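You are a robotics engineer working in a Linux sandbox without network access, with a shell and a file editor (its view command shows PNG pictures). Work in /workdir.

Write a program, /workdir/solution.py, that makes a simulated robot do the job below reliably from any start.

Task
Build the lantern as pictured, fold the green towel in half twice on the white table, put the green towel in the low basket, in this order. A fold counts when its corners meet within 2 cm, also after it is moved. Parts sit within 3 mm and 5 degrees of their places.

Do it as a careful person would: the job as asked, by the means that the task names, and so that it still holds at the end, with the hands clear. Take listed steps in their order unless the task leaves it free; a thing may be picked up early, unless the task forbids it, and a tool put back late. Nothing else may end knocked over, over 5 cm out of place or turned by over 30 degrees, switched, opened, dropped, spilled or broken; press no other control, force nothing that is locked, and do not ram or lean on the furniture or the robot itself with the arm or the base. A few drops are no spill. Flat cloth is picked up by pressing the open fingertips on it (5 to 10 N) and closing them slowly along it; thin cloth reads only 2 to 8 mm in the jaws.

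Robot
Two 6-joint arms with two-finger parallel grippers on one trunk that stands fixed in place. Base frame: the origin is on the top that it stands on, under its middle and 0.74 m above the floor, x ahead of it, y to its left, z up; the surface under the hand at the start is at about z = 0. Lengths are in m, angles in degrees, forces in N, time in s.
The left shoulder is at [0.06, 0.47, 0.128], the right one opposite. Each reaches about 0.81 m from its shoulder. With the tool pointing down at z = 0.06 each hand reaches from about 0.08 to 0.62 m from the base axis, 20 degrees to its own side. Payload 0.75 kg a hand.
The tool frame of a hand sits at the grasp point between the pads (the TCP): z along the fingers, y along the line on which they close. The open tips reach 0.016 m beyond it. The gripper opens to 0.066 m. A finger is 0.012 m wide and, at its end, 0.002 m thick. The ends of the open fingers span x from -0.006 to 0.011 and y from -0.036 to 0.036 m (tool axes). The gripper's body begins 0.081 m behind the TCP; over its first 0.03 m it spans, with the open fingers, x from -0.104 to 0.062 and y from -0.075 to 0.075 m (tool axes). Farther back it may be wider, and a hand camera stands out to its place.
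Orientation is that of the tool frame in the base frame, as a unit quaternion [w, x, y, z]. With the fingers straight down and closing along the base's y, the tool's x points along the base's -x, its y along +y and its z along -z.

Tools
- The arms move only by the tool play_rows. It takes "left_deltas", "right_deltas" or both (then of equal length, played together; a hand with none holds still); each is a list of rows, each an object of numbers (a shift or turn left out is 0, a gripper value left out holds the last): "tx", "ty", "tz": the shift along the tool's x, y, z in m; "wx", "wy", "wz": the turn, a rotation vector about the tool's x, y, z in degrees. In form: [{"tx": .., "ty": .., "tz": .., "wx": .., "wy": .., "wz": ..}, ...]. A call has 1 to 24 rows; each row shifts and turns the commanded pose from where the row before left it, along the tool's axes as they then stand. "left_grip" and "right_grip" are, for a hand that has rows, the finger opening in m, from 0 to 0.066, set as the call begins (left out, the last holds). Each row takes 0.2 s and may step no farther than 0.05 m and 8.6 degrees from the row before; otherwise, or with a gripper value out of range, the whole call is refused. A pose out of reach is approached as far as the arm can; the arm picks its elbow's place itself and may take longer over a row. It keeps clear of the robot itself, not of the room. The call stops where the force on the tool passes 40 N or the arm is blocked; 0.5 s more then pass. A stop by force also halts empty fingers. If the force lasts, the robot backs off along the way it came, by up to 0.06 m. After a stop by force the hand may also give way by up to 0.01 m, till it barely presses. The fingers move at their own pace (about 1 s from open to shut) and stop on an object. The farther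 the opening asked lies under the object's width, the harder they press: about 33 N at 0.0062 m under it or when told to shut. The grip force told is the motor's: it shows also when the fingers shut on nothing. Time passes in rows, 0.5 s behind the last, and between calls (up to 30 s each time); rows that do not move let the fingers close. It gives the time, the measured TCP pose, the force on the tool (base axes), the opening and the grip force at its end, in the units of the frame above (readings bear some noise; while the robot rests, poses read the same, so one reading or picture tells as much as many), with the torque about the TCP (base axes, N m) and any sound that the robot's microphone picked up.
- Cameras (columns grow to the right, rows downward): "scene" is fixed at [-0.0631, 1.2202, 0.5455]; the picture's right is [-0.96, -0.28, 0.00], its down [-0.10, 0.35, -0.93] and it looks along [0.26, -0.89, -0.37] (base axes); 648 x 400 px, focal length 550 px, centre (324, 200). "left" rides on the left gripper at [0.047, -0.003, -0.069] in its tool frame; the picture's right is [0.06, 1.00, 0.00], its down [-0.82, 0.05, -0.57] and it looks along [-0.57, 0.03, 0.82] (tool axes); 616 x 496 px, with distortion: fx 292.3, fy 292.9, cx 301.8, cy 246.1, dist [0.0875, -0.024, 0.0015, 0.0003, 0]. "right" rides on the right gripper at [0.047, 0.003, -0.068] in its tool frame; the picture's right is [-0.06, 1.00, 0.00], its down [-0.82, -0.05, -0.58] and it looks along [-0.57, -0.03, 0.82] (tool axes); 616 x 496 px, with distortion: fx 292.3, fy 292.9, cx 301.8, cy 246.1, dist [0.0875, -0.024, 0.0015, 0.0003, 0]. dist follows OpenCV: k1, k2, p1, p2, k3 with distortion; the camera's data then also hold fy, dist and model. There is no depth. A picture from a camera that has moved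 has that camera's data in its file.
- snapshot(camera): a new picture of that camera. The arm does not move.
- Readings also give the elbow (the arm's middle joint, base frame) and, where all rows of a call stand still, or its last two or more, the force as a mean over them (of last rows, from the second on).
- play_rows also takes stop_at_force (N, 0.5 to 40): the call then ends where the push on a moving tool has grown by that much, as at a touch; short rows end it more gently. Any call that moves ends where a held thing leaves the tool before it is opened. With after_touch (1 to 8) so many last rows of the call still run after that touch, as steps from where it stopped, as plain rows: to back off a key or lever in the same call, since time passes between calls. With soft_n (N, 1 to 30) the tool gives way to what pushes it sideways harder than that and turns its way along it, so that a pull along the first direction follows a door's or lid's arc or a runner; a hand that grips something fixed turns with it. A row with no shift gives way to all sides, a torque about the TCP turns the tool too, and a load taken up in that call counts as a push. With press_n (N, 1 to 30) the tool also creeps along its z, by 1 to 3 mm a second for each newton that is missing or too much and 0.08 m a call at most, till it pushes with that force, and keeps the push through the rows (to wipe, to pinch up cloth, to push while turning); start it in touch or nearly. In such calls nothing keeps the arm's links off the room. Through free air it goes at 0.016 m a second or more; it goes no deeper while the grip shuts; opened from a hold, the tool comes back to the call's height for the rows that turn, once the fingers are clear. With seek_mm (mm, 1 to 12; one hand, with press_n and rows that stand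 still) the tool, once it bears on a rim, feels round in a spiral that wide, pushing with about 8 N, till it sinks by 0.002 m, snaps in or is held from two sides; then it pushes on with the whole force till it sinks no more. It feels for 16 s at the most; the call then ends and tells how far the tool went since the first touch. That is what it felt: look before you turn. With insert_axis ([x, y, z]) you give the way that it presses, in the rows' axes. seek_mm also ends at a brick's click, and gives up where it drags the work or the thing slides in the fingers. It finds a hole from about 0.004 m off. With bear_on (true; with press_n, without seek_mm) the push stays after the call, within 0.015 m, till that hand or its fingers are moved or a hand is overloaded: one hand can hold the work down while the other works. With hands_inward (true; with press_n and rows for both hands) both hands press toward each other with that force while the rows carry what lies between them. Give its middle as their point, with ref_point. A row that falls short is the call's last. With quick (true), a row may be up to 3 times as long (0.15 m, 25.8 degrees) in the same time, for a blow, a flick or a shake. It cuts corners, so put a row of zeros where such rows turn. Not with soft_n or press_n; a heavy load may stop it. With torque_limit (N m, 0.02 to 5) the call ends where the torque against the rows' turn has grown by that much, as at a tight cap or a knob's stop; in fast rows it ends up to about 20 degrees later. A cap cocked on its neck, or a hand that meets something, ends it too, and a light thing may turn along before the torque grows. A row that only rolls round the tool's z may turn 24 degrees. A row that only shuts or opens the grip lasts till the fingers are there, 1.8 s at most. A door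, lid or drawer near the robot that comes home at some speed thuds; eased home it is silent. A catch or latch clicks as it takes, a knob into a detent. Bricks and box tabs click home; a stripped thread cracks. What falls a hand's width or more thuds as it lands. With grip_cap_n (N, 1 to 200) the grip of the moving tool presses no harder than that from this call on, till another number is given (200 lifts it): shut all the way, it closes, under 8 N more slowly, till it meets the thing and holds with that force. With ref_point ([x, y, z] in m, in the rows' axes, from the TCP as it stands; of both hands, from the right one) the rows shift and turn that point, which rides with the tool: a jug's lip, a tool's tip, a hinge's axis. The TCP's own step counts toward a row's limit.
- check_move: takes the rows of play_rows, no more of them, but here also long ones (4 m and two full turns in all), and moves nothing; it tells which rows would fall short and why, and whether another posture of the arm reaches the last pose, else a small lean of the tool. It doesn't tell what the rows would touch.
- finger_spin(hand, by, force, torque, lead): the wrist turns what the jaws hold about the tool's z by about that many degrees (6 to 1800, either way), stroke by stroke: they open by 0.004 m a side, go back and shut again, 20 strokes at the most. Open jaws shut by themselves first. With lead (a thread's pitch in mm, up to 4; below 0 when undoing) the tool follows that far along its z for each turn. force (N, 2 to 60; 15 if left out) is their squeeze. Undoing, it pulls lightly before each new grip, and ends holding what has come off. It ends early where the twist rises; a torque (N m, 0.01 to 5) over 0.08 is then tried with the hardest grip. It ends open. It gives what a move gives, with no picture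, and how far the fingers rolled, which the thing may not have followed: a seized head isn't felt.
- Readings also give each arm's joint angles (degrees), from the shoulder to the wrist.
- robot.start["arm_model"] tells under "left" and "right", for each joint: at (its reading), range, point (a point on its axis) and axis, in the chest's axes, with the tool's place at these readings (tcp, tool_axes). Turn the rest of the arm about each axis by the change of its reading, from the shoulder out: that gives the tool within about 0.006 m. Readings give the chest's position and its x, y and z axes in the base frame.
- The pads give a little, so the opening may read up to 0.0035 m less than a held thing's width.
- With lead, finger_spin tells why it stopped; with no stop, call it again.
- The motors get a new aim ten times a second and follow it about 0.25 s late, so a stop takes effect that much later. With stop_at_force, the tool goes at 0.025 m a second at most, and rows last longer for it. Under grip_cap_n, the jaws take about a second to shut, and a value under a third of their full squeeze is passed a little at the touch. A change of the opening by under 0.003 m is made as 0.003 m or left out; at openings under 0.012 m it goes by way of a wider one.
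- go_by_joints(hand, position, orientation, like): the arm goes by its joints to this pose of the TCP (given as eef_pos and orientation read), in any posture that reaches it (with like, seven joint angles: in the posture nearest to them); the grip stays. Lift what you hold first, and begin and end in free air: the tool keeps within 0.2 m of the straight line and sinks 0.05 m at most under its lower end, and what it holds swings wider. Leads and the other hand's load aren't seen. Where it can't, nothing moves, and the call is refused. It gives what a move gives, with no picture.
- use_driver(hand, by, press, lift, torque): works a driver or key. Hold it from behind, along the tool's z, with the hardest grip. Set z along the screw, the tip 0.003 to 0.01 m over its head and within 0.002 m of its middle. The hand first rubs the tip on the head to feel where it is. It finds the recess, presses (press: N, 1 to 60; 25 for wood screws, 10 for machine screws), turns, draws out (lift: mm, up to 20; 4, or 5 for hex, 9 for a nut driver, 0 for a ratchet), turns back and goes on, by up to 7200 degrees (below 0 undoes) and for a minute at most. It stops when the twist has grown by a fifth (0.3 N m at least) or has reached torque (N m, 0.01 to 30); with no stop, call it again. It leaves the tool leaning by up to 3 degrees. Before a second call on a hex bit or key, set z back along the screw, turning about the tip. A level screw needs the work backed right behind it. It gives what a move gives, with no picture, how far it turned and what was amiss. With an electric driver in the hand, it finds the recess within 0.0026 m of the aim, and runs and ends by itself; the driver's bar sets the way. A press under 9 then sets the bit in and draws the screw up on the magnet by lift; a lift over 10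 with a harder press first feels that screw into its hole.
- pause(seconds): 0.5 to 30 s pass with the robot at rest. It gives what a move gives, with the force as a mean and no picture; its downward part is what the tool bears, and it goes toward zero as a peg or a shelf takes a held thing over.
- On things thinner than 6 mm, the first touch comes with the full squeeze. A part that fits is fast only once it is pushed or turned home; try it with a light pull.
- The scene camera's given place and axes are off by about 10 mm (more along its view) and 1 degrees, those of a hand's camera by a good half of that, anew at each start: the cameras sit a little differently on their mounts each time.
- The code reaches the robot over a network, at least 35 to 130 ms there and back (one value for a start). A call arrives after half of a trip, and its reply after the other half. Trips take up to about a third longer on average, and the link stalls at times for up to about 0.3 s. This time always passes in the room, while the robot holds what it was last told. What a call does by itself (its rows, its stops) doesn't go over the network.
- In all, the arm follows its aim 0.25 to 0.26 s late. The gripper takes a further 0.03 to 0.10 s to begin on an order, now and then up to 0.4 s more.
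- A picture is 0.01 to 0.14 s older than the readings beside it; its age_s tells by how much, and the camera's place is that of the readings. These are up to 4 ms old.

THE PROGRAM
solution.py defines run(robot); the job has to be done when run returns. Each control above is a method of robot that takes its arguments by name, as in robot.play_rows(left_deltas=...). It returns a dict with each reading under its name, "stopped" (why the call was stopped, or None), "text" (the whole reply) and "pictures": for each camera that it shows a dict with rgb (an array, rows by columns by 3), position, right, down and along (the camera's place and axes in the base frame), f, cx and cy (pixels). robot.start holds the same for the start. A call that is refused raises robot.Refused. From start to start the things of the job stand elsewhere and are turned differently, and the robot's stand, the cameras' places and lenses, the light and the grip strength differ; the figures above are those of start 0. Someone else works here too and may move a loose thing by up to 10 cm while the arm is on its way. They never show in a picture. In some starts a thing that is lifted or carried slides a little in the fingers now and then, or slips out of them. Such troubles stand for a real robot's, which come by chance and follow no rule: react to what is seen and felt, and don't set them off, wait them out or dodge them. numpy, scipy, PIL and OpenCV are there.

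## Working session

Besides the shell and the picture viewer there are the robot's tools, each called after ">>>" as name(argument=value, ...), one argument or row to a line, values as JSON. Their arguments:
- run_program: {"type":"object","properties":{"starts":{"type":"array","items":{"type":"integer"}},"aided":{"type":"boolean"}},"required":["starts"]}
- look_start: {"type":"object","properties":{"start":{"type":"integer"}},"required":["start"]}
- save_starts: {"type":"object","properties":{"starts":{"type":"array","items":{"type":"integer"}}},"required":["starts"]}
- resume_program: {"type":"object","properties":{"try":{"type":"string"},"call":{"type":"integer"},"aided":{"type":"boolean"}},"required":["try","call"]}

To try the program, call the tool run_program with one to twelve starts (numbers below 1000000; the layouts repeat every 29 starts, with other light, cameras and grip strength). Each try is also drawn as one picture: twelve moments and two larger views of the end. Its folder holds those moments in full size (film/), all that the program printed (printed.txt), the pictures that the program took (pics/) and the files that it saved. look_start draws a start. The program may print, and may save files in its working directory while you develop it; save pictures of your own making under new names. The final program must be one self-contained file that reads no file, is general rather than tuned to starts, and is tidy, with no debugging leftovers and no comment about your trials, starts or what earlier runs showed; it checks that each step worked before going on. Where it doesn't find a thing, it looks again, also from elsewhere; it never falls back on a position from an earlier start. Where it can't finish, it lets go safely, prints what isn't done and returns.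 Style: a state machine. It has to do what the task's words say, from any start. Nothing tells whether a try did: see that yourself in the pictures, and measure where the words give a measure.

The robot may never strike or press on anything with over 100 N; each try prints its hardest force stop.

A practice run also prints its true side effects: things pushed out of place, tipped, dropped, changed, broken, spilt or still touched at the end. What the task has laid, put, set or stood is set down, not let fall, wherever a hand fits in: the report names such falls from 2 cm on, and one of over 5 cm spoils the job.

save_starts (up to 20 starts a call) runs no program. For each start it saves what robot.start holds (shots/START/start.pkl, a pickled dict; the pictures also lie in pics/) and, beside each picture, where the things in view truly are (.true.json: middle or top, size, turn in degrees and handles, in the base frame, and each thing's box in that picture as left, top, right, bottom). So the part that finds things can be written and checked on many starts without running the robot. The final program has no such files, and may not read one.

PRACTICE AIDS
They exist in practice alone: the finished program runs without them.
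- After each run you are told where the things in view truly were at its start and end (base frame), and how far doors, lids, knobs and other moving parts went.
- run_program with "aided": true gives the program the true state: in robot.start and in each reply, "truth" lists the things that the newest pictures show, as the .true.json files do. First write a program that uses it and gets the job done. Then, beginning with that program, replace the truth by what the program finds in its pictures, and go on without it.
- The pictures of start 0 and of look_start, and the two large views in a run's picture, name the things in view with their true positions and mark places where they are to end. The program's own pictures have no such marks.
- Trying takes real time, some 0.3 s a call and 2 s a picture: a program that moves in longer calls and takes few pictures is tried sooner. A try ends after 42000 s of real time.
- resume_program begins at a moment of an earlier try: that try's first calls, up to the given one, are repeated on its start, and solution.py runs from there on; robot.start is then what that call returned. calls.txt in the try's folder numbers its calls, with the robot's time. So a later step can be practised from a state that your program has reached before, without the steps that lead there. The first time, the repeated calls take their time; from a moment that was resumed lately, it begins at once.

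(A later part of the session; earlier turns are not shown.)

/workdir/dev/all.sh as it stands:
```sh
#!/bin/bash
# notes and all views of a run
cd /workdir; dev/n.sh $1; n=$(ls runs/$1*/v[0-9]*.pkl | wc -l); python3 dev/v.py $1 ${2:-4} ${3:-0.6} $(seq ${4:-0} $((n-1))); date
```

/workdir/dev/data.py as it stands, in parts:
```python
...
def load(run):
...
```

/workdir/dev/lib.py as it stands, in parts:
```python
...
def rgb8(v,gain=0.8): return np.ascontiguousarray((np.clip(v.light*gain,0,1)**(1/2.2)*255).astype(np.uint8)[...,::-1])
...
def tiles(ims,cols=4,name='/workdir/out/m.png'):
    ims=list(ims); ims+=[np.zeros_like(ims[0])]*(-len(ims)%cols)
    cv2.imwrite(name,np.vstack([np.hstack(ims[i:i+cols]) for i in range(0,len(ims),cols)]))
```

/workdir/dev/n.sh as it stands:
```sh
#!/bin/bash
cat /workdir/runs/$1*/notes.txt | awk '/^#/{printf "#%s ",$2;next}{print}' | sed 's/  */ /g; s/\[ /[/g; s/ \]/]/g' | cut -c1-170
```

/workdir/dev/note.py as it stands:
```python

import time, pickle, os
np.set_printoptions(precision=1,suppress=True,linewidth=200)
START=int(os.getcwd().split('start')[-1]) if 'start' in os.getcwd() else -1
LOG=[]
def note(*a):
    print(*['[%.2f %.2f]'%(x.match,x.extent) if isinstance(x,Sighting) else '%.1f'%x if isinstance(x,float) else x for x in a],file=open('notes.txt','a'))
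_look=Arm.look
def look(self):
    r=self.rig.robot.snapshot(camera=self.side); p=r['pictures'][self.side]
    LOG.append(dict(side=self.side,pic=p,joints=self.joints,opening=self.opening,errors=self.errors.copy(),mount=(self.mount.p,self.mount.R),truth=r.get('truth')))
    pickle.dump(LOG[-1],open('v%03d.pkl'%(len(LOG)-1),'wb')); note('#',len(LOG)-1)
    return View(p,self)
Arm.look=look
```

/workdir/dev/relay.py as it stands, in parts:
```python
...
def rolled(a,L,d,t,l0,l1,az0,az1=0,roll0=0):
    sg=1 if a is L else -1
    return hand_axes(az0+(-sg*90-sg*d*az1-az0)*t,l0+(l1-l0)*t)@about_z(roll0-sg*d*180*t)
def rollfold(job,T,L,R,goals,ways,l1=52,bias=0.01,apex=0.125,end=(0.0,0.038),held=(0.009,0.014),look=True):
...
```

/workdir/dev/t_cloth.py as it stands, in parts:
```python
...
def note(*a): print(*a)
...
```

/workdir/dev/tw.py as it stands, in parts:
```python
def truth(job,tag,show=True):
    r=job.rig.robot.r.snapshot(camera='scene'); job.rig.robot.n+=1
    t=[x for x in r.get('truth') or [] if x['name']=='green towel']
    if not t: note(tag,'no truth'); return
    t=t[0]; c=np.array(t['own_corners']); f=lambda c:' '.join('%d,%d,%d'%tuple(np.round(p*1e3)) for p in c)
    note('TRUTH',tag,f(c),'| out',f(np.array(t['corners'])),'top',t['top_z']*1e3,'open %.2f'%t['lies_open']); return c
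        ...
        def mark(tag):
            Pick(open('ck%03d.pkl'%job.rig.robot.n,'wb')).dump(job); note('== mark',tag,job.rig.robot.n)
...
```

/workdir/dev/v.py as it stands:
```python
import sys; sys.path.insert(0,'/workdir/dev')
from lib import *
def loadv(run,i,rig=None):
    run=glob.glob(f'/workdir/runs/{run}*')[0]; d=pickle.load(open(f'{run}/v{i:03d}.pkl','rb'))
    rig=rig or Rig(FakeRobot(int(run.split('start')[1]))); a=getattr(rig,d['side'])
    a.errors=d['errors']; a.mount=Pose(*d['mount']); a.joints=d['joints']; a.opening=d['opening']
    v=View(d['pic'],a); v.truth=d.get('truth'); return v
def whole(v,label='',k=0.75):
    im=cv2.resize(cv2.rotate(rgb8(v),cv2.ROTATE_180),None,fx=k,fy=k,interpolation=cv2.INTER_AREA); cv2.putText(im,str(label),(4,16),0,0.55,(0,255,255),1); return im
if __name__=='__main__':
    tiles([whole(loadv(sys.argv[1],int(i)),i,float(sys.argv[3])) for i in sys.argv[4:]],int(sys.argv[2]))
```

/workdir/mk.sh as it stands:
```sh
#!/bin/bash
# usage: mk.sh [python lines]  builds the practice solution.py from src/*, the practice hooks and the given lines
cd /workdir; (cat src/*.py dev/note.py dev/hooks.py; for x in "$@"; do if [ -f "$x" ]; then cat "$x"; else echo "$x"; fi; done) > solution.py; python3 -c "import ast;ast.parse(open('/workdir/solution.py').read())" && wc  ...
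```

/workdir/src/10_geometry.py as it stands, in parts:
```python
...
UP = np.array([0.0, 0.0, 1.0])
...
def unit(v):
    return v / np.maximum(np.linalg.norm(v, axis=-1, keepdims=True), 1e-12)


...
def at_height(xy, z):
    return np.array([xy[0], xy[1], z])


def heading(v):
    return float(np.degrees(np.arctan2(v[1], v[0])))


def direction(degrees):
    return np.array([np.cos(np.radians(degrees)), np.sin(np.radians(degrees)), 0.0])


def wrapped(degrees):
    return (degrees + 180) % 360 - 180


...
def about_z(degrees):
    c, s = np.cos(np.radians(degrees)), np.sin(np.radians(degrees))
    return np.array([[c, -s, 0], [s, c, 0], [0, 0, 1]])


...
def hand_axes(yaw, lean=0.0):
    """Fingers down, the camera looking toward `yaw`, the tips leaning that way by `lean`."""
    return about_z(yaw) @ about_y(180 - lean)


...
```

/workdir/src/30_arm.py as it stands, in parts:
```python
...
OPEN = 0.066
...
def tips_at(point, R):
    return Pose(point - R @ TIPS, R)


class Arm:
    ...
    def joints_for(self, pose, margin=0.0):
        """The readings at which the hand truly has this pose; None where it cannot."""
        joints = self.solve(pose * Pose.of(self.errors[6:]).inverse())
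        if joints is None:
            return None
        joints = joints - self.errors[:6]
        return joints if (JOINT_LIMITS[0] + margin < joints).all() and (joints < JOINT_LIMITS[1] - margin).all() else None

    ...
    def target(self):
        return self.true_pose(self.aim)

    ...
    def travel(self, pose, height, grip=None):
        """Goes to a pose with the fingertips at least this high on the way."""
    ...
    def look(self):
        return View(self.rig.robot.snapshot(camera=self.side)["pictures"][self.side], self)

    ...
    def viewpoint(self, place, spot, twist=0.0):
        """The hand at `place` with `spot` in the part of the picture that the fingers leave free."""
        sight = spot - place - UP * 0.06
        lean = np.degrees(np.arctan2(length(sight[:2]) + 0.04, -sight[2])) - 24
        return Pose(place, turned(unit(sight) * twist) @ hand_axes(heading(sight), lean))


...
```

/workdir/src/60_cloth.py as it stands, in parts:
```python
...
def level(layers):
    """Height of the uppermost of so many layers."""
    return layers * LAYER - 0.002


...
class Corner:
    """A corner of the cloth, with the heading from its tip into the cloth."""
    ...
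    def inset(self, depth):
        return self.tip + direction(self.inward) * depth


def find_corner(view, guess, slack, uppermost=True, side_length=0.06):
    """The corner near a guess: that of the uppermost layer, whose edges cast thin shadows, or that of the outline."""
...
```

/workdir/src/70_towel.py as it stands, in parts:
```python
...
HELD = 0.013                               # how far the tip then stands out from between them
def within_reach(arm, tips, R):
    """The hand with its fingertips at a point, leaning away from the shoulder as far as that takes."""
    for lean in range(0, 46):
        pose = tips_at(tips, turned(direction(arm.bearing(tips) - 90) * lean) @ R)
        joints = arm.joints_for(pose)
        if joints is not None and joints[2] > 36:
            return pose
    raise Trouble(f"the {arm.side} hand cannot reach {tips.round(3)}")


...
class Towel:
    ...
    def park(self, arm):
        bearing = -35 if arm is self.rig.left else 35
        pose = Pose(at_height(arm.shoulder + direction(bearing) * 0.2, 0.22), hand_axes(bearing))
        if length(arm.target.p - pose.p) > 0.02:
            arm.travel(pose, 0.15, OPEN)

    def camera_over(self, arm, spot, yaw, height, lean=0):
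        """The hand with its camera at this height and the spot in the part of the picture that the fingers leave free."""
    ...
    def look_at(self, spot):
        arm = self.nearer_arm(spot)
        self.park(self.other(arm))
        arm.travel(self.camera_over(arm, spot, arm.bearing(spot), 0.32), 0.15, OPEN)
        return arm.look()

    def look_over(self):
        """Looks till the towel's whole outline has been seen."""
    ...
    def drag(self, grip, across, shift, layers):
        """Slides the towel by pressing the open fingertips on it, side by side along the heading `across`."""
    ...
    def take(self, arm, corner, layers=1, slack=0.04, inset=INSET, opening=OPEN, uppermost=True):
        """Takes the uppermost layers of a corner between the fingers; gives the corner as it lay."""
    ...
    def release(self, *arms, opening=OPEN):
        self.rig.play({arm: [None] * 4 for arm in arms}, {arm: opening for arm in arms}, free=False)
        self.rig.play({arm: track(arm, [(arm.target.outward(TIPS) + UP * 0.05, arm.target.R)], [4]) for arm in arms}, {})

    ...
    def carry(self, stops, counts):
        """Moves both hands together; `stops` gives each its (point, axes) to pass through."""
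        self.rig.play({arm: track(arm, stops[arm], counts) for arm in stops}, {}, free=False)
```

View /workdir/out/m.png

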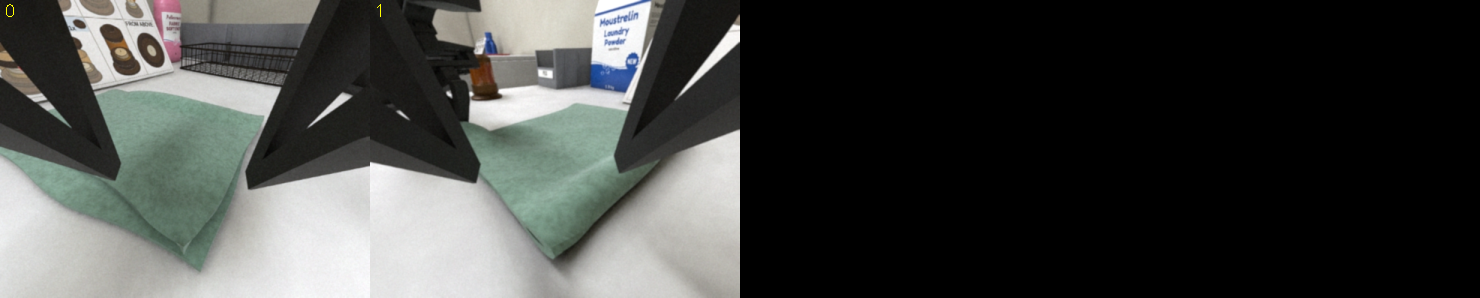

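```bash
cd /workdir && sed -i 's/for lean in range(0, 46):/for lean in range(0, 61):/' src/70_towel.py && cat >> dev/relay.py <<'E'
def relay2(job,T,L,R,tops,bottoms,stops,spread=0.003,take=True,spin=0,mark=None):
    if take:
        for a in (L,R): tops[a]=T.take(a,tops[a])
        truth(job,'taken')
        v=unit(at_height(bottoms[L].tip-bottoms[R].tip,0)); u=np.cross(UP,v)
        T.carry({a:[(tops[a].inset(HELD)-u*0.02+UP*0.05,a.target.R)] for a in (L,R)},[4])
        for a in (L,R):
            b=find_corner(a.look(),bottoms[a],0.025,uppermost=False); bottoms[a]=b or bottoms[a]
        if mark: mark('lifted')
    Rs={a:a.target.R for a in (L,R)}
    v=unit(at_height(bottoms[L].tip-bottoms[R].tip,0)); u=np.cross(UP,v); out={L:v,R:-v}
    Rs={a:about_z(wrapped(heading(-u-out[a])-tops[a].inward)+spin*(-1 if a is L else 1))@Rs[a] for a in (L,R)}
    g={a:at_height(bottoms[a].tip,0)-(u+out[a])*HELD/2**.5 for a in (L,R)}
    for part in stops:
        T.carry({a:[(g[a]-u*s+UP*z+out[a]*spread,Rs[a]) for s,z,n in part] for a in (L,R)},[n for s,z,n in part]); truth(job,'at')
        note(*[(a.tips-g[a])@np.c_[v,u,UP]*1e3 for a in (L,R)],L.opening*1e3,R.opening*1e3)
    T.release(L,R,opening=0.04); truth(job,'released')
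    for a in (L,R):
        t=find_corner(a.look(),Corner(at_height(bottoms[a].tip,level(2)),bottoms[a].inward),0.04)
        note('err',a.side,t and (t.tip-bottoms[a].tip)*1e3); tops[a]=t or Corner(at_height(bottoms[a].tip,level(2)),bottoms[a].inward)
E
cat > dev/e9.py <<'E'
RESUME=('043_start107',252)
@experiment
def PATCH(job,T,L,R,mark):
    relay2(job,T,L,R,job.tops,job.bottoms,[[(0.25,0.19,9),(0.21,0.235,4)],[(0.2,0.215,2),(0.035,0.05,10)],[(0.01,0.028,3)]],0.004,mark=mark); mark('relaid')
    T.look_at(np.array([0.34,0.01,0]))
E
./mk.sh dev/tw.py dev/relay.py dev/e9.py
```

```text
1737 solution.py
```

>>> resume_program(
  try="043_start107",
  call=252,
  aided=true,
)

```text
start 107: the program ran to its end; ended at 445 s after 35 calls; force stops 0; side effects: none; picture: runs/049_start107/film.png
truly, at the start (base frame, m): lantern foot middle [0.299, 0.406, 0.015], turned 133.0 degrees; lantern cup middle [0.338, 0.16, 0.007], turned 165.0 degrees; lantern tealight middle [0.367, 0.3, 0.009], turned 78.0 degrees; lantern glass middle [0.567, 0.192, 0.035], turned 173.0 degrees; lantern band middle [0.455, 0.354, 0.008], turned 94.0 degrees; lantern crown middle [0.441, 0.171, 0.013], turned -93.0 degrees; green towel middle [0.384, -0.1, 0.004], its own corners [[0.233, -0.323, 0.003], [0.384, -0.21, 0.008], [0.521, 0.132, 0.003], [0.42, -0.044, 0.008]], 82% lying open; white table top [0.35, -0.1, 0.0], turned -90.0 degrees; low basket top [0.397, -0.458, 0.004], turned -91.0 degrees; leaflet middle [0.645, -0.099, 0.133], turned -88.0 degrees; laundry powder box middle [0.7, 0.25, 0.118], turned -90.0 degrees; low basket middle [0.397, -0.458, 0.034], turned -91.0 degrees
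truly, at the end (base frame, m): lantern foot middle [0.3, 0.405, 0.015], turned 133.0 degrees; lantern glass middle [0.3, 0.405, 0.059], turned -157.0 degrees; lantern band middle [0.3, 0.404, 0.032], turned 98.0 degrees; lantern crown middle [0.299, 0.405, 0.1], turned -61.0 degrees; green towel middle [0.341, 0.008, 0.006], its own corners [[0.183, 0.093, 0.018], [0.468, 0.132, 0.009], [0.469, 0.141, 0.003], [0.178, 0.102, 0.003]], 53% lying open; white table top [0.35, -0.1, 0.0], turned -90.0 degrees; low basket top [0.397, -0.458, 0.004], turned -91.0 degrees; low basket middle [0.397, -0.458, 0.034], turned -91.0 degrees; parts bin middle [0.395, -0.66, 0.063], turned -90.0 degrees; leaflet middle [0.645, -0.099, 0.133], turned -88.0 degrees
```

```bash
cd /workdir && dev/n.sh 049 | grep -v ^way; python3 dev/v.py 049 3 0.7 5 6 7
```

```text
#0 corner [477.6 79.2] 282.5 192.5 0.89 0.47
take left touch 7.9 2.8 shut [-0.4 -0.8 10.1] w 2.6 lean 12.0
#1 corner [217.7 67.5] 363.0 267.0 0.62 0.80
#2 corner [218.7 72.5] 345.0 267.0 0.68 0.73
take right touch 4.6 4.9 shut [-1.6 2.3 6.5] w 2.0 lean 0.0
TRUTH taken 214,70,22 473,80,14 468,140,3 178,102,5 | out 178,102,5 213,-129,22 508,-102,3 468,140,3 top 33.0 open 0.56
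#3 corner [476.9 134.3] 282.5 180.5 0.83 0.93
#4 corner [207.7 87.9] 387.0 255.0 0.52 0.17
== mark lifted 272
TRUTH at 212,-114,247 495,-77,237 469,140,3 178,102,5 | out 178,102,5 220,-133,223 503,-75,45 469,140,3 top 247.0 open 0.56
[0.7 -211.3 237.2] [-2.5 -212.7 234.] 2.6 2.0
TRUTH at 191,62,63 476,97,48 469,141,3 178,102,5 | out 178,102,5 211,-125,6 506,-90,21 469,141,3 top 63.0 open 0.55
[2.6 -36.8 51.5] [-2.4 -34.9 50.6] 2.6 2.0
TRUTH at 188,85,41 473,123,24 469,141,4 178,102,6 | out 178,102,6 211,-124,10 508,-83,3 469,141,4 top 41.0 open 0.52
[2.6 -10.6 27.1] [-2.4 -11.2 28.9] 2.6 2.0
TRUTH released 183,93,18 468,132,9 469,141,3 178,102,3 | out 178,102,3 212,-124,9 508,-83,3 469,141,3 top 21.0 open 0.53
#5 corner [476.9 126.3] 276.5 189.5 0.92 0.58
err left [0. -8. 5.]
#6 corner [197.7 88.9] 363.0 267.0 0.74 0.76
err right [10. -13. 5.]
== mark relaid 283
#7 == end None call 287 real 0
```

View /workdir/out/m.png

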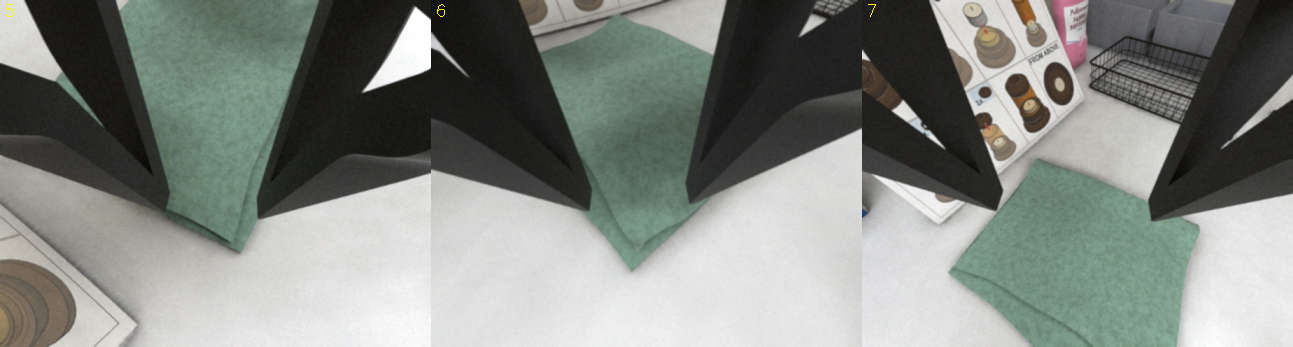

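```bash
cd /workdir && python3 - <<'E'
import sys; sys.path.insert(0,'dev')
from v import *
def crop(r,i,x,y,h=110):
    im=cv2.rotate(rgb8(loadv(r,i),1.5),cv2.ROTATE_180); im=cv2.resize(cv2.getRectSubPix(im,(2*h,2*h),(x,y)),(480,480),interpolation=cv2.INTER_CUBIC); cv2.putText(im,'%s %d'%(r,i),(4,16),0,0.55,(0,0,255),1); return im
tiles([crop('048',0,300,350),crop('046',9,330,370),crop('049',2,300,320)],3)
E
```

```text
(no output)
```

View /workdir/out/m.png

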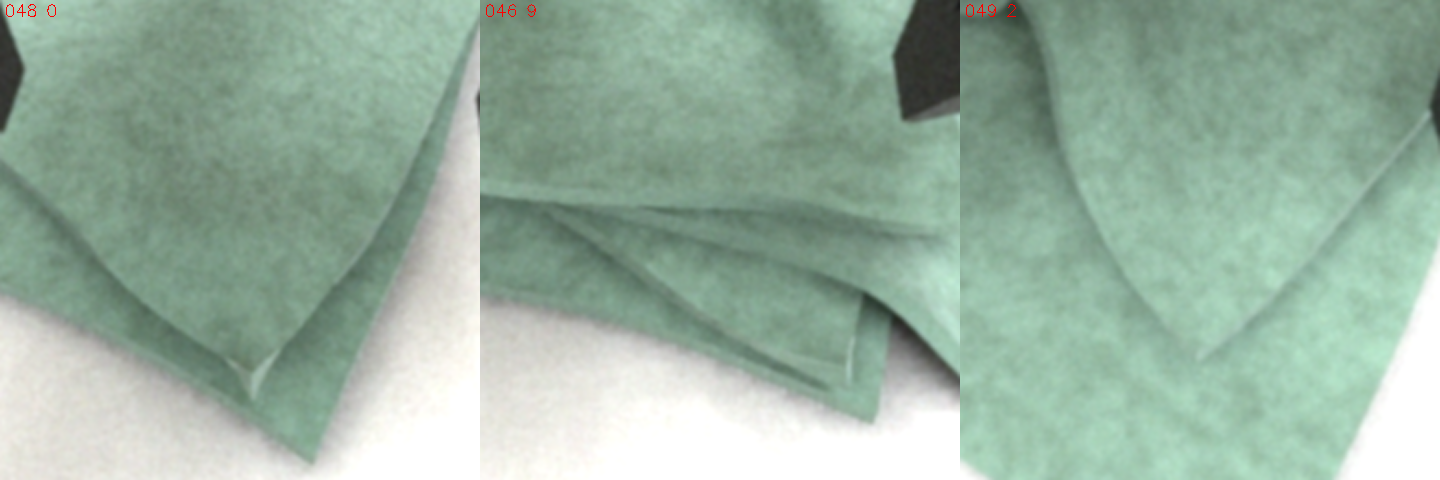

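```bash
cd /workdir && python3 - <<'E'
import json,glob,numpy as np
for n in range(29):
    f=(glob.glob(f'shots/{n}/pics/*scene.true.json')+glob.glob(f'shots/{n}/*scene.true.json'))[0]; t=json.load(open(f)); t=t if isinstance(t,list) else t['things']
    w=[x for x in t if x['name']=='green towel'][0]; c=np.array(w['own_corners'])*1e3; d=c[2]-c[0]
    b=[x for x in t if x['name']=='low basket' and 'top' in x]; l=[x for x in t if x['name']=='leaflet']
    print(n,'mid',((c[0]+c[2])/2)[:2].round().astype(int),'diag %.0f rot %.0f'%(np.hypot(*d[:2]),np.degrees(np.arctan2(d[1],d[0]))-57.05),'c1',c[1,:2].astype(int),'c3',c[3,:2].astype(int),b and (b[0]['top'][:2],b[0]['yaw'],b[0]['size']),l and (l[0]['centre'][:2],l[0].get('yaw')))
E
cat >> dev/relay.py <<'E'
def direct(job,T,L,R,got,bottoms,spin=0,bl=0.008,br=-0.029,lat=(0.006,0.006),endr=(0.075,0.045),l1=0):
    v=unit(at_height(bottoms[L].tip-bottoms[R].tip,0)); u=np.cross(UP,v); out={L:v,R:-v}
    g={L:at_height(bottoms[L].tip,0)-u*0.009-v*lat[0],R:at_height(bottoms[R].tip,0)+v*lat[1]}
    RL=hand_axes(heading(-u-v)); RR=hand_axes(got[R].inward-spin,l1)
    P=lambda a,s,z:g[a]-u*s+UP*z
    def go(l,r,n,tag):
        T.carry({L:[(P(L,*x),RL) for x in l],R:[(P(R,*x),RR) for x in r]},n); truth(job,tag); note(*[(a.tips-g[a])@np.c_[v,u,UP]*1e3 for a in (L,R)],L.opening*1e3,R.opening*1e3)
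    go([(0.215-bl,0.215)],[(0.215-br,0.215)],[14],'apex')
    go([(0.06-bl,0.06),(0.004,0.028)],[(0.06-br,0.06),endr],[10,4],'down')
    L.look(); R.look()
    T.release(L,R,opening=0.04); truth(job,'released')
E
cat > dev/e9.py <<'E'
RESUME=('036_start107',200)
@experiment
def PATCH(job,T,L,R,mark):
    c=job.c; c[3].tip=np.array([0.188,0.187,0.003])
    T.park(R); job.got={L:T.take(L,job.f1,inset=0.010)}; job.got[R]=T.take(R,c[0],inset=0.012); job.bottoms={L:c[2],R:c[3]}; truth(job,'taken'); mark('taken')
    direct(job,T,L,R,job.got,job.bottoms); mark('fold1'); T.look_at(np.array([0.34,0.1,0]))
E
./mk.sh dev/tw.py dev/relay.py dev/e9.py
```

```text
0 mid [ 389 -114] diag 536 rot 8 c1 [ 409 -228] c3 [426 -59] ([0.383, -0.454], -89.0, [0.182, 0.362]) ([0.645, -0.074], -91.0)
1 mid [383 -99] diag 539 rot 5 c1 [ 398 -212] c3 [422 -44] ([0.365, -0.463], -88.0, [0.182, 0.362]) ([0.645, -0.083], -91.0)
2 mid [318 -90] diag 538 rot 14 c1 [ 350 -199] c3 [349 -29] ([0.388, -0.462], -91.0, [0.182, 0.362]) ([0.626, -0.094], -92.0)
3 mid [ 364 -108] diag 538 rot 5 c1 [ 378 -221] c3 [402 -53] ([0.398, -0.463], -91.0, [0.182, 0.362]) ([0.647, -0.104], -94.0)
4 mid [ 398 -102] diag 538 rot 4 c1 [ 411 -214] c3 [437 -47] ([0.455, -0.468], -91.0, [0.182, 0.362]) ([0.66, -0.116], -89.0)
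5 mid [364  -8] diag 538 rot 5 c1 [ 378 -121] c3 [402  47] ([0.384, -0.358], -89.0, [0.182, 0.362]) ([0.64, -0.022], -95.0)
6 mid [363 -58] diag 539 rot 5 c1 [ 378 -171] c3 [402  -3] [] ([0.635, -0.053], -92.0)
7 mid [ 364 -108] diag 538 rot 5 c1 [ 378 -221] c3 [402 -53] ([0.408, -0.45], -89.0, [0.182, 0.362]) ([0.653, -0.1], -87.0)
8 mid [ 336 -122] diag 538 rot 5 c1 [ 351 -235] c3 [374 -67] ([0.459, -0.453], -87.0, [0.182, 0.362]) ([0.638, -0.085], -92.0)
9 mid [ 363 -108] diag 539 rot 5 c1 [ 378 -221] c3 [402 -53] ([0.389, -0.456], -91.0, [0.182, 0.362]) ([0.656, -0.125], -90.0)
10 mid [363  92] diag 539 rot 5 c1 [378 -21] c3 [402 147] ([0.366, -0.256], -89.0, [0.182, 0.362]) []
11 mid [ 363 -108] diag 539 rot 5 c1 [ 378 -221] c3 [402 -53] ([0.377, -0.463], -90.0, [0.182, 0.362]) ([0.661, -0.132], -91.0)
12 mid [ 320 -104] diag 538 rot 8 c1 [ 341 -216] c3 [357 -47] ([0.364, -0.454], -88.0, [0.182, 0.362]) ([0.644, -0.091], -88.0)
13 mid [ 380 -109] diag 538 rot 5 c1 [ 395 -222] c3 [418 -54] ([0.399, -0.453], -90.0, [0.182, 0.362]) ([0.648, -0.105], -93.0)
14 mid [ 380 -108] diag 538 rot 4 c1 [ 394 -221] c3 [420 -54] ([0.405, -0.469], -91.0, [0.182, 0.362]) ([0.654, -0.117], -86.0)
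15 mid [ 363 -108] diag 539 rot 5 c1 [ 378 -221] c3 [402 -53] [] ([0.629, -0.094], -90.0)
16 mid [ 364 -108] diag 538 rot 5 c1 [ 378 -221] c3 [402 -53] ([0.363, -0.461], -87.0, [0.182, 0.362]) ([0.627, -0.117], -91.0)
17 mid [ 374 -110] diag 538 rot 0 c1 [ 380 -224] c3 [418 -58] ([0.369, -0.461], -90.0, [0.182, 0.362]) ([0.643, -0.122], -83.0)
18 mid [364  -8] diag 538 rot 5 c1 [ 378 -121] c3 [402  47] ([0.39, -0.364], -91.0, [0.182, 0.362]) ([0.662, 0.006], -92.0)
19 mid [377  88] diag 539 rot 1 c1 [385 -26] c3 [420 140] ([0.371, -0.259], -92.0, [0.182, 0.362]) ([0.632, 0.119], -90.0)
20 mid [377 -96] diag 538 rot 1 c1 [ 384 -210] c3 [420 -44] ([0.397, -0.458], -91.0, [0.182, 0.362]) ([0.645, -0.099], -88.0)
21 mid [ 368 -119] diag 539 rot 6 c1 [ 384 -232] c3 [406 -63] ([0.399, -0.456], -87.0, [0.182, 0.362]) ([0.628, -0.101], -91.0)
22 mid [ 348 -115] diag 538 rot 3 c1 [ 360 -228] c3 [389 -61] ([0.385, -0.47], -90.0, [0.182, 0.362]) ([0.653, -0.118], -86.0)
23 mid [372 -94] diag 538 rot 5 c1 [ 386 -207] c3 [411 -39] ([0.374, -0.463], -92.0, [0.182, 0.362]) ([0.652, -0.12], -86.0)
24 mid [ 324 -106] diag 538 rot 5 c1 [ 338 -219] c3 [363 -51] ([0.384, -0.467], -91.0, [0.182, 0.362]) ([0.655, -0.106], -93.0)
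25 mid [ 352 -112] diag 538 rot 5 c1 [ 368 -225] c3 [391 -57] ([0.382, -0.455], -92.0, [0.182, 0.362]) ([0.637, -0.079], -87.0)
26 mid [363  92] diag 539 rot 5 c1 [378 -21] c3 [402 147] ([0.35, -0.254], -90.0, [0.182, 0.362]) []
27 mid [ 298 -108] diag 539 rot 9 c1 [ 321 -220] c3 [334 -51] ([0.377, -0.461], -90.0, [0.182, 0.362]) ([0.639, -0.081], -93.0)
28 mid [ 363 -108] diag 539 rot 5 c1 [ 378 -221] c3 [402 -53] ([0.389, -0.456], -88.0, [0.182, 0.362]) ([0.65, -0.079], -91.0)
1749 solution.py
```

>>> resume_program(
  try="036_start107",
  call=200,
  aided=true,
)

```text
start 107: the program ran to its end; ended at 363 s after 28 calls; force stops 0; side effects: none; picture: runs/050_start107/film.png
truly, at the start (base frame, m): lantern foot middle [0.299, 0.406, 0.015], turned 133.0 degrees; lantern cup middle [0.338, 0.16, 0.007], turned 165.0 degrees; lantern tealight middle [0.367, 0.3, 0.009], turned 78.0 degrees; lantern glass middle [0.567, 0.192, 0.035], turned 173.0 degrees; lantern band middle [0.455, 0.354, 0.008], turned 94.0 degrees; lantern crown middle [0.441, 0.171, 0.013], turned -93.0 degrees; green towel middle [0.384, -0.1, 0.004], its own corners [[0.233, -0.323, 0.003], [0.384, -0.21, 0.008], [0.521, 0.132, 0.003], [0.42, -0.044, 0.008]], 82% lying open; white table top [0.35, -0.1, 0.0], turned -90.0 degrees; low basket top [0.397, -0.458, 0.004], turned -91.0 degrees; leaflet middle [0.645, -0.099, 0.133], turned -88.0 degrees; laundry powder box middle [0.7, 0.25, 0.118], turned -90.0 degrees; low basket middle [0.397, -0.458, 0.034], turned -91.0 degrees
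truly, at the end (base frame, m): lantern foot middle [0.3, 0.405, 0.015], turned 133.0 degrees; lantern glass middle [0.3, 0.405, 0.059], turned -157.0 degrees; lantern band middle [0.3, 0.404, 0.032], turned 98.0 degrees; lantern crown middle [0.299, 0.405, 0.1], turned -61.0 degrees; green towel middle [0.34, 0.093, 0.006], its own corners [[0.183, 0.192, 0.008], [0.465, 0.218, 0.007], [0.474, 0.214, 0.003], [0.182, 0.188, 0.003]], 52% lying open; white table top [0.35, -0.1, 0.0], turned -90.0 degrees; low basket top [0.397, -0.458, 0.004], turned -91.0 degrees; low basket middle [0.397, -0.458, 0.034], turned -91.0 degrees; parts bin middle [0.395, -0.66, 0.063], turned -90.0 degrees; laundry powder box middle [0.7, 0.25, 0.118], turned -90.0 degrees; leaflet middle [0.645, -0.099, 0.133], turned -88.0 degrees
```

```bash
cd /workdir && dev/n.sh 050; python3 dev/v.py 050 3 0.7 2 3 4
```

```text
way left 0.0 0 0 36
#0 corner [379.3 -133.2] 21.2 -71.8 0.82 0.86
take left touch 7.0 3.5 shut [-0.5 -1.4 7.3] w 4.0 lean 36.0
way right 0.0 0 0 21
#1 corner [238.4 -259.9] 456.5 369.5 0.60 0.81
take right touch 1.6 10.7 shut [0. 1.1 1.7] w 5.0 lean 21.0
TRUTH taken 231,-248,15 368,-130,18 474,210,3 184,188,5 | out 184,188,5 231,-248,15 438,-183,6 474,210,3 top 20.0 open 0.91
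== mark taken 215
TRUTH apex 210,-54,232 479,8,222 474,210,3 184,188,5 | out 184,188,5 210,-54,232 502,-16,5 474,210,3 top 232.0 open 0.54
[-10.5 -212.4 213.4] [3.5 -245.2 217.3] 1.7 5.0
TRUTH down 202,111,61 469,205,35 474,215,3 183,187,7 | out 183,187,7 206,-27,19 505,-6,4 474,215,3 top 61.0 open 0.51
[-5.1 -10.2 24.] [13.5 -77.8 47.2] 1.7 5.0
#2 #3 TRUTH released 183,192,8 465,218,7 474,214,3 182,188,3 | out 183,192,8 207,-29,18 505,-7,3 474,214,3 top 21.0 open 0.52
== mark fold1 224
#4 == end None call 228 real 0
```

View /workdir/out/m.png

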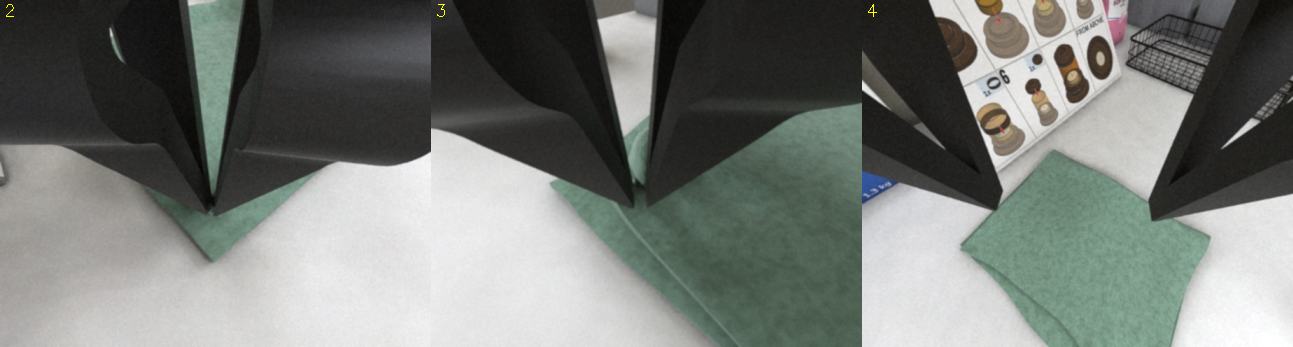

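```bash
cd /workdir && sed -i 's/hand_axes(az0+(-sg\*90-sg\*d\*az1-az0)\*t,/hand_axes(az0+wrapped(-sg*90-sg*d*az1-az0)*t,/' dev/relay.py && cat >> dev/relay.py <<'E'
def take_near(job,T,L,R,c,inl=0.013,inr=0.016):
    ways={}
    def way(a,c):
        sg=1 if a is L else -1; az=c.inward
        for l in range(42,-1,-2):
            if all(a.joints_for(tips_at(c.inset(0.01)+UP*z+np.array([x,0,0]),rolled(a,L,1,t,l,52,az)),4) is not None for x,z,t in ((0,0,0),(0,0.05,0),(0.03,0.035,0.12),(0.06,0.075,0.25),(0.09,0.1,0.37))): break
        ways[a]=(az,l); note('way',az,l); return hand_axes(az,l)
    T.way_to=way
    try:
        got={L:T.take(L,Corner(at_height(c[3].tip,level(2)),c[3].inward),2,0.02,inl)}
        got[R]=T.take(R,Corner(at_height(c[0].tip,level(2)),c[0].inward),2,0.03,inr,uppermost=False)
    finally: del T.way_to
    job.got=got; job.ways=ways; job.goals={L:c[2],R:c[1]}; truth(job,'taken')
def views2(job,T,L,R):
    g=job.goals
    T.park(R); L.travel(T.camera_over(L,g[L].tip-[0.05,0.02,0],-90,0.13,20),0.15,OPEN); L.look(); T.park(L)
    R.travel(T.camera_over(R,g[R].tip+[-0.06,0.02,0],80,0.13,26),0.15,OPEN); R.look(); T.look_at((g[L].tip+g[R].tip)/2-[0.07,0,0])
E
cat > dev/e9.py <<'E'
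RESUME=('050_start107',224)
@experiment
def PATCH(job,T,L,R,mark):
    T.spots=[np.array([0.36,0.1,0]),np.array([0.34,-0.001,0])]
    c=job.c=T.look_over().corners; T.park(R); mark('seen')
    take_near(job,T,L,R,c); mark('taken2')
    rollfold(job,T,L,R,job.goals,job.ways); mark('fold2')
    views2(job,T,L,R)
E
./mk.sh dev/tw.py dev/relay.py dev/e9.py
```

```text
1768 solution.py
```

>>> resume_program(
  try="050_start107",
  call=224,
  aided=true,
)

```text
start 107: the program ran to its end; ended at 437 s after 43 calls; force stops 0; side effects: none; picture: runs/051_start107/film.png
truly, at the start (base frame, m): lantern foot middle [0.299, 0.406, 0.015], turned 133.0 degrees; lantern cup middle [0.338, 0.16, 0.007], turned 165.0 degrees; lantern tealight middle [0.367, 0.3, 0.009], turned 78.0 degrees; lantern glass middle [0.567, 0.192, 0.035], turned 173.0 degrees; lantern band middle [0.455, 0.354, 0.008], turned 94.0 degrees; lantern crown middle [0.441, 0.171, 0.013], turned -93.0 degrees; green towel middle [0.384, -0.1, 0.004], its own corners [[0.233, -0.323, 0.003], [0.384, -0.21, 0.008], [0.521, 0.132, 0.003], [0.42, -0.044, 0.008]], 82% lying open; white table top [0.35, -0.1, 0.0], turned -90.0 degrees; low basket top [0.397, -0.458, 0.004], turned -91.0 degrees; leaflet middle [0.645, -0.099, 0.133], turned -88.0 degrees; laundry powder box middle [0.7, 0.25, 0.118], turned -90.0 degrees; low basket middle [0.397, -0.458, 0.034], turned -91.0 degrees
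truly, at the end (base frame, m): lantern foot middle [0.3, 0.405, 0.015], turned 133.0 degrees; lantern glass middle [0.3, 0.405, 0.059], turned -157.0 degrees; lantern band middle [0.3, 0.404, 0.032], turned 98.0 degrees; lantern crown middle [0.299, 0.405, 0.1], turned -61.0 degrees; green towel middle [0.42, 0.097, 0.013], its own corners [[0.48, 0.206, 0.011], [0.467, 0.219, 0.008], [0.476, 0.216, 0.003], [0.462, 0.208, 0.025]], 27% lying open; white table top [0.35, -0.1, 0.0], turned -90.0 degrees; low basket top [0.397, -0.458, 0.004], turned -91.0 degrees; low basket middle [0.397, -0.458, 0.034], turned -91.0 degrees; laundry powder box middle [0.7, 0.25, 0.118], turned -90.0 degrees; leaflet middle [0.645, -0.099, 0.133], turned -88.0 degrees; parts bin middle [0.395, -0.66, 0.063], turned -90.0 degrees
```

```bash
cd /workdir && dev/all.sh 051 4 0.6 2
```

```text
#0 #1 #2 spread 676.0 [210.1 -32.3] [514.3 -11.9] [483.9 210.3] [191.8 190.]
== mark seen 234
way 318.5 36
#3 corner [194.8 191.] 354.5 273.5 0.68 0.85
take left touch 3.3 19.1 shut [0.4 -1.1 3.2] w 3.0 lean 36.0
way 409.5 38
#4 corner [212.1 -31.3] 454.5 361.5 0.99 0.92
take right touch 4.0 10.3 shut [2.6 -0.8 4.] w 4.0 lean 38.0
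TRUTH taken 185,188,16 463,218,8 471,216,3 185,188,3 | out 185,188,3 210,-24,16 501,-9,4 471,216,3 top 30.0 open 0.50
== mark taken2 247
TRUTH apex 321,184,138 463,218,8 472,216,3 316,175,131 | out 312,208,20 334,-19,36 502,-8,4 472,216,3 top 139.0 open 0.31
TRUTH down 459,206,47 467,219,8 476,216,3 459,189,50 | out 336,209,17 372,-13,19 509,-7,5 476,216,3 top 50.0 open 0.26
[-7.1 -11.9 38.6] [-15. 12.1 39.9] [-6.2 -1.9 0.8] [-7.9 -1.5 1.2] 2.0 4.0
#5 #6 TRUTH released 480,206,11 467,219,8 476,216,3 462,208,25 | out 332,208,14 369,-14,16 509,-7,4 476,216,3 top 45.0 open 0.27
== mark fold2 256
#7 #8 #9 == end None call 267 real 0
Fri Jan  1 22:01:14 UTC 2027
```

View /workdir/out/m.png

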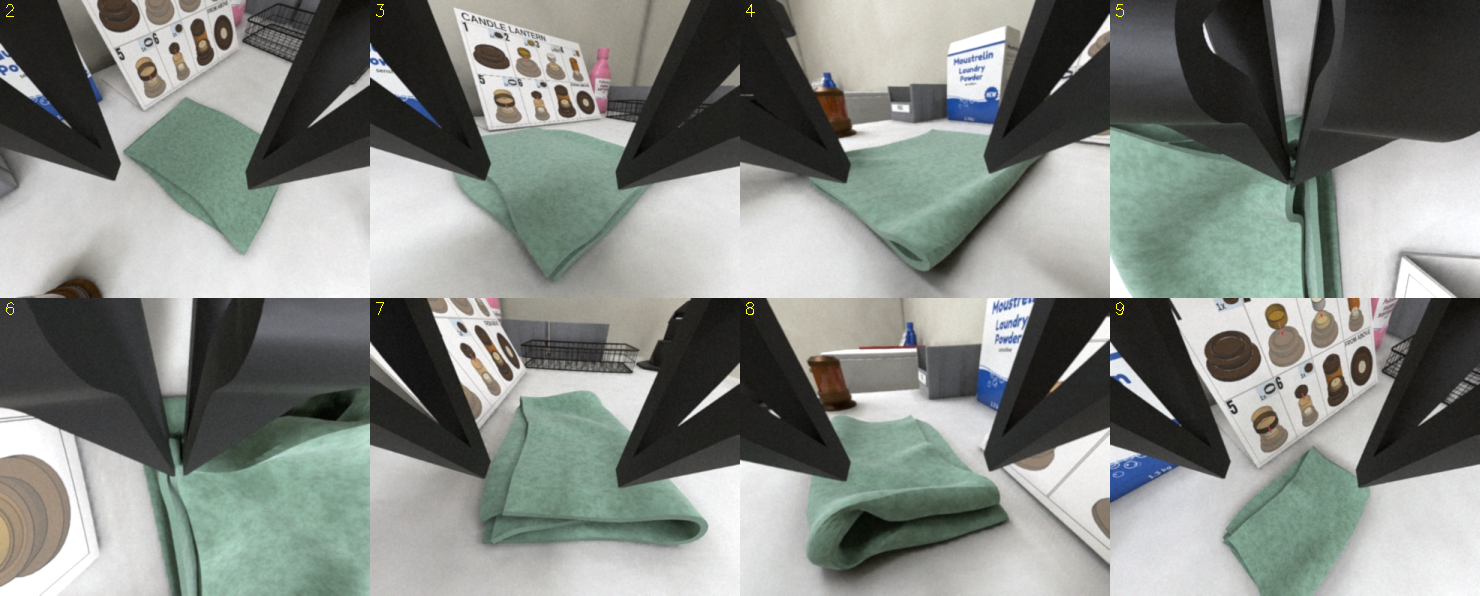

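```bash
cd /workdir && cat >> dev/relay.py <<'E'
def carry_in(job,T,L,R,k,mid,D=0.255):
    R0=R.target.R; inward=k.inward
    u=direction(-33); corner=mid+np.array([-0.113,0.075,0]); RB=hand_axes(147,0)
    T.carry({R:[(k.inset(0.06)+UP*0.10,R0),(k.inset(0.13)+UP*0.38,hand_axes(inward+180))]},[6,10]); truth(job,'hanging'); note(R.opening*1e3); 
    L.travel(L.viewpoint(np.array([0.3,0.25,0.25]),R.tips-UP*0.15),0.15,OPEN); L.look()
    T.carry({R:[(corner+u*(D-0.01)+UP*0.38,RB)]*2},[20,3]); truth(job,'over'); R.look()
    T.carry({R:[(corner+u*(D-0.01)+UP*D,RB),(corner+u*0.13+UP*0.14,RB)]},[6,8]); truth(job,'half'); R.look()
    T.carry({R:[(corner+u*0.035+UP*0.05,RB),(corner+u*0.02+UP*0.025,RB)]},[8,3]); truth(job,'down'); note(R.opening*1e3,R.force)
    T.release(R,opening=0.04); truth(job,'released'); R.look()
    R.travel(T.camera_over(R,mid,0,0.3),0.15,OPEN); R.look()
E
cat > dev/e9.py <<'E'
RESUME=('051_start107',256)
@experiment
def PATCH(job,T,L,R,mark):
    T.park(L); T.drag(np.array([0.435,0.03,0]),7,np.array([-0.03,-0.17,0]),5); truth(job,'dragged')
    T.spots=[np.array([0.4,-0.07,0])]; c=T.look_over().corners
    job.k=T.take(R,Corner(at_height(c[2].tip,level(4)),c[2].inward),4,0.03,0.014); truth(job,'taken'); R.look(); mark('taken')
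    carry_in(job,T,L,R,job.k,np.array([0.403,-0.461,0.0]))
E
./mk.sh dev/tw.py dev/relay.py dev/e9.py
```

```text
1777 solution.py
```

>>> resume_program(
  try="051_start107",
  call=256,
  aided=true,
)

```text
start 107: the program ran to its end; ended at 481 s after 46 calls; force stops 0; side effects: none; picture: runs/052_start107/film.png
truly, at the start (base frame, m): lantern foot middle [0.299, 0.406, 0.015], turned 133.0 degrees; lantern cup middle [0.338, 0.16, 0.007], turned 165.0 degrees; lantern tealight middle [0.367, 0.3, 0.009], turned 78.0 degrees; lantern glass middle [0.567, 0.192, 0.035], turned 173.0 degrees; lantern band middle [0.455, 0.354, 0.008], turned 94.0 degrees; lantern crown middle [0.441, 0.171, 0.013], turned -93.0 degrees; green towel middle [0.384, -0.1, 0.004], its own corners [[0.233, -0.323, 0.003], [0.384, -0.21, 0.008], [0.521, 0.132, 0.003], [0.42, -0.044, 0.008]], 82% lying open; white table top [0.35, -0.1, 0.0], turned -90.0 degrees; low basket top [0.397, -0.458, 0.004], turned -91.0 degrees; leaflet middle [0.645, -0.099, 0.133], turned -88.0 degrees; laundry powder box middle [0.7, 0.25, 0.118], turned -90.0 degrees; low basket middle [0.397, -0.458, 0.034], turned -91.0 degrees
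truly, at the end (base frame, m): lantern foot middle [0.3, 0.405, 0.015], turned 133.0 degrees; lantern glass middle [0.3, 0.405, 0.059], turned -157.0 degrees; lantern band middle [0.3, 0.404, 0.032], turned 98.0 degrees; lantern crown middle [0.299, 0.405, 0.1], turned -61.0 degrees; green towel middle [0.451, -0.453, 0.025], its own corners [[0.295, -0.359, 0.011], [0.298, -0.363, 0.007], [0.428, -0.452, 0.007], [0.422, -0.538, 0.025]], 27% lying open; white table top [0.35, -0.1, 0.0], turned -90.0 degrees; low basket top [0.399, -0.446, 0.004], turned -94.0 degrees; low basket middle [0.399, -0.446, 0.034], turned -94.0 degrees; parts bin middle [0.395, -0.66, 0.063], turned -90.0 degrees; lid middle [0.7, -0.45, 0.249], turned -90.0 degrees; fabric softener middle [0.7, -0.45, 0.132], turned -90.0 degrees; parts bin middle [0.65, -0.66, 0.063], turned -90.0 degrees; laundry powder box middle [0.7, 0.25, 0.118], turned -90.0 degrees
```

```bash
cd /workdir && dev/all.sh 052 4 0.6 0
```

```text
dragged right 20 [-2.2 5.8 15.3] [6. 6. 1.9]
TRUTH dragged 452,40,11 440,52,8 449,50,3 433,43,25 | out 304,41,13 337,-180,11 479,-174,4 449,50,3 top 39.0 open 0.28
#0 #1 spread 370.9 [342.1 -186.3] [488.3 -181.9] [466.2 40.1] [311.9 56.1]
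way right 0.0 180 0 21
#2 corner [445.2 40.1] 274.5 190.5 0.76 0.48
take right touch 8.7 8.3 shut [0.5 2.7 8.6] w 6.3 lean 21.0
TRUTH taken 450,43,18 445,43,23 433,62,3 436,35,26 | out 309,47,9 351,-173,12 492,-150,5 433,62,3 top 39.0 open 0.26
#3 == mark taken 282
TRUTH hanging 368,-46,410 362,-49,414 324,4,155 355,-59,415 | out 239,-59,134 378,-172,203 399,-108,221 324,4,155 top 418.0 open 0.13
5.3
#4 TRUTH over 475,-504,374 476,-509,382 447,-459,7 422,-546,21 | out 422,-546,21 529,-563,196 563,-448,18 525,-412,7 top 402.0 open 0.12
#5 TRUTH half 375,-436,139 379,-441,146 447,-459,7 427,-545,28 | out 362,-511,83 573,-544,23 553,-435,13 375,-436,139 top 159.0 open 0.20
#6 TRUTH down 284,-378,25 288,-384,33 425,-462,7 423,-548,26 | out 308,-500,21 565,-512,36 535,-426,17 284,-378,25 top 81.0 open 0.27
4.6 [0.6 -1.9 5.9]
TRUTH released 295,-359,11 298,-363,7 428,-452,7 422,-538,25 | out 312,-491,22 532,-525,20 550,-442,10 295,-359,11 top 80.0 open 0.27
#7 #8 == end None call 302 real 0
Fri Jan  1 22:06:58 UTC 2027
```

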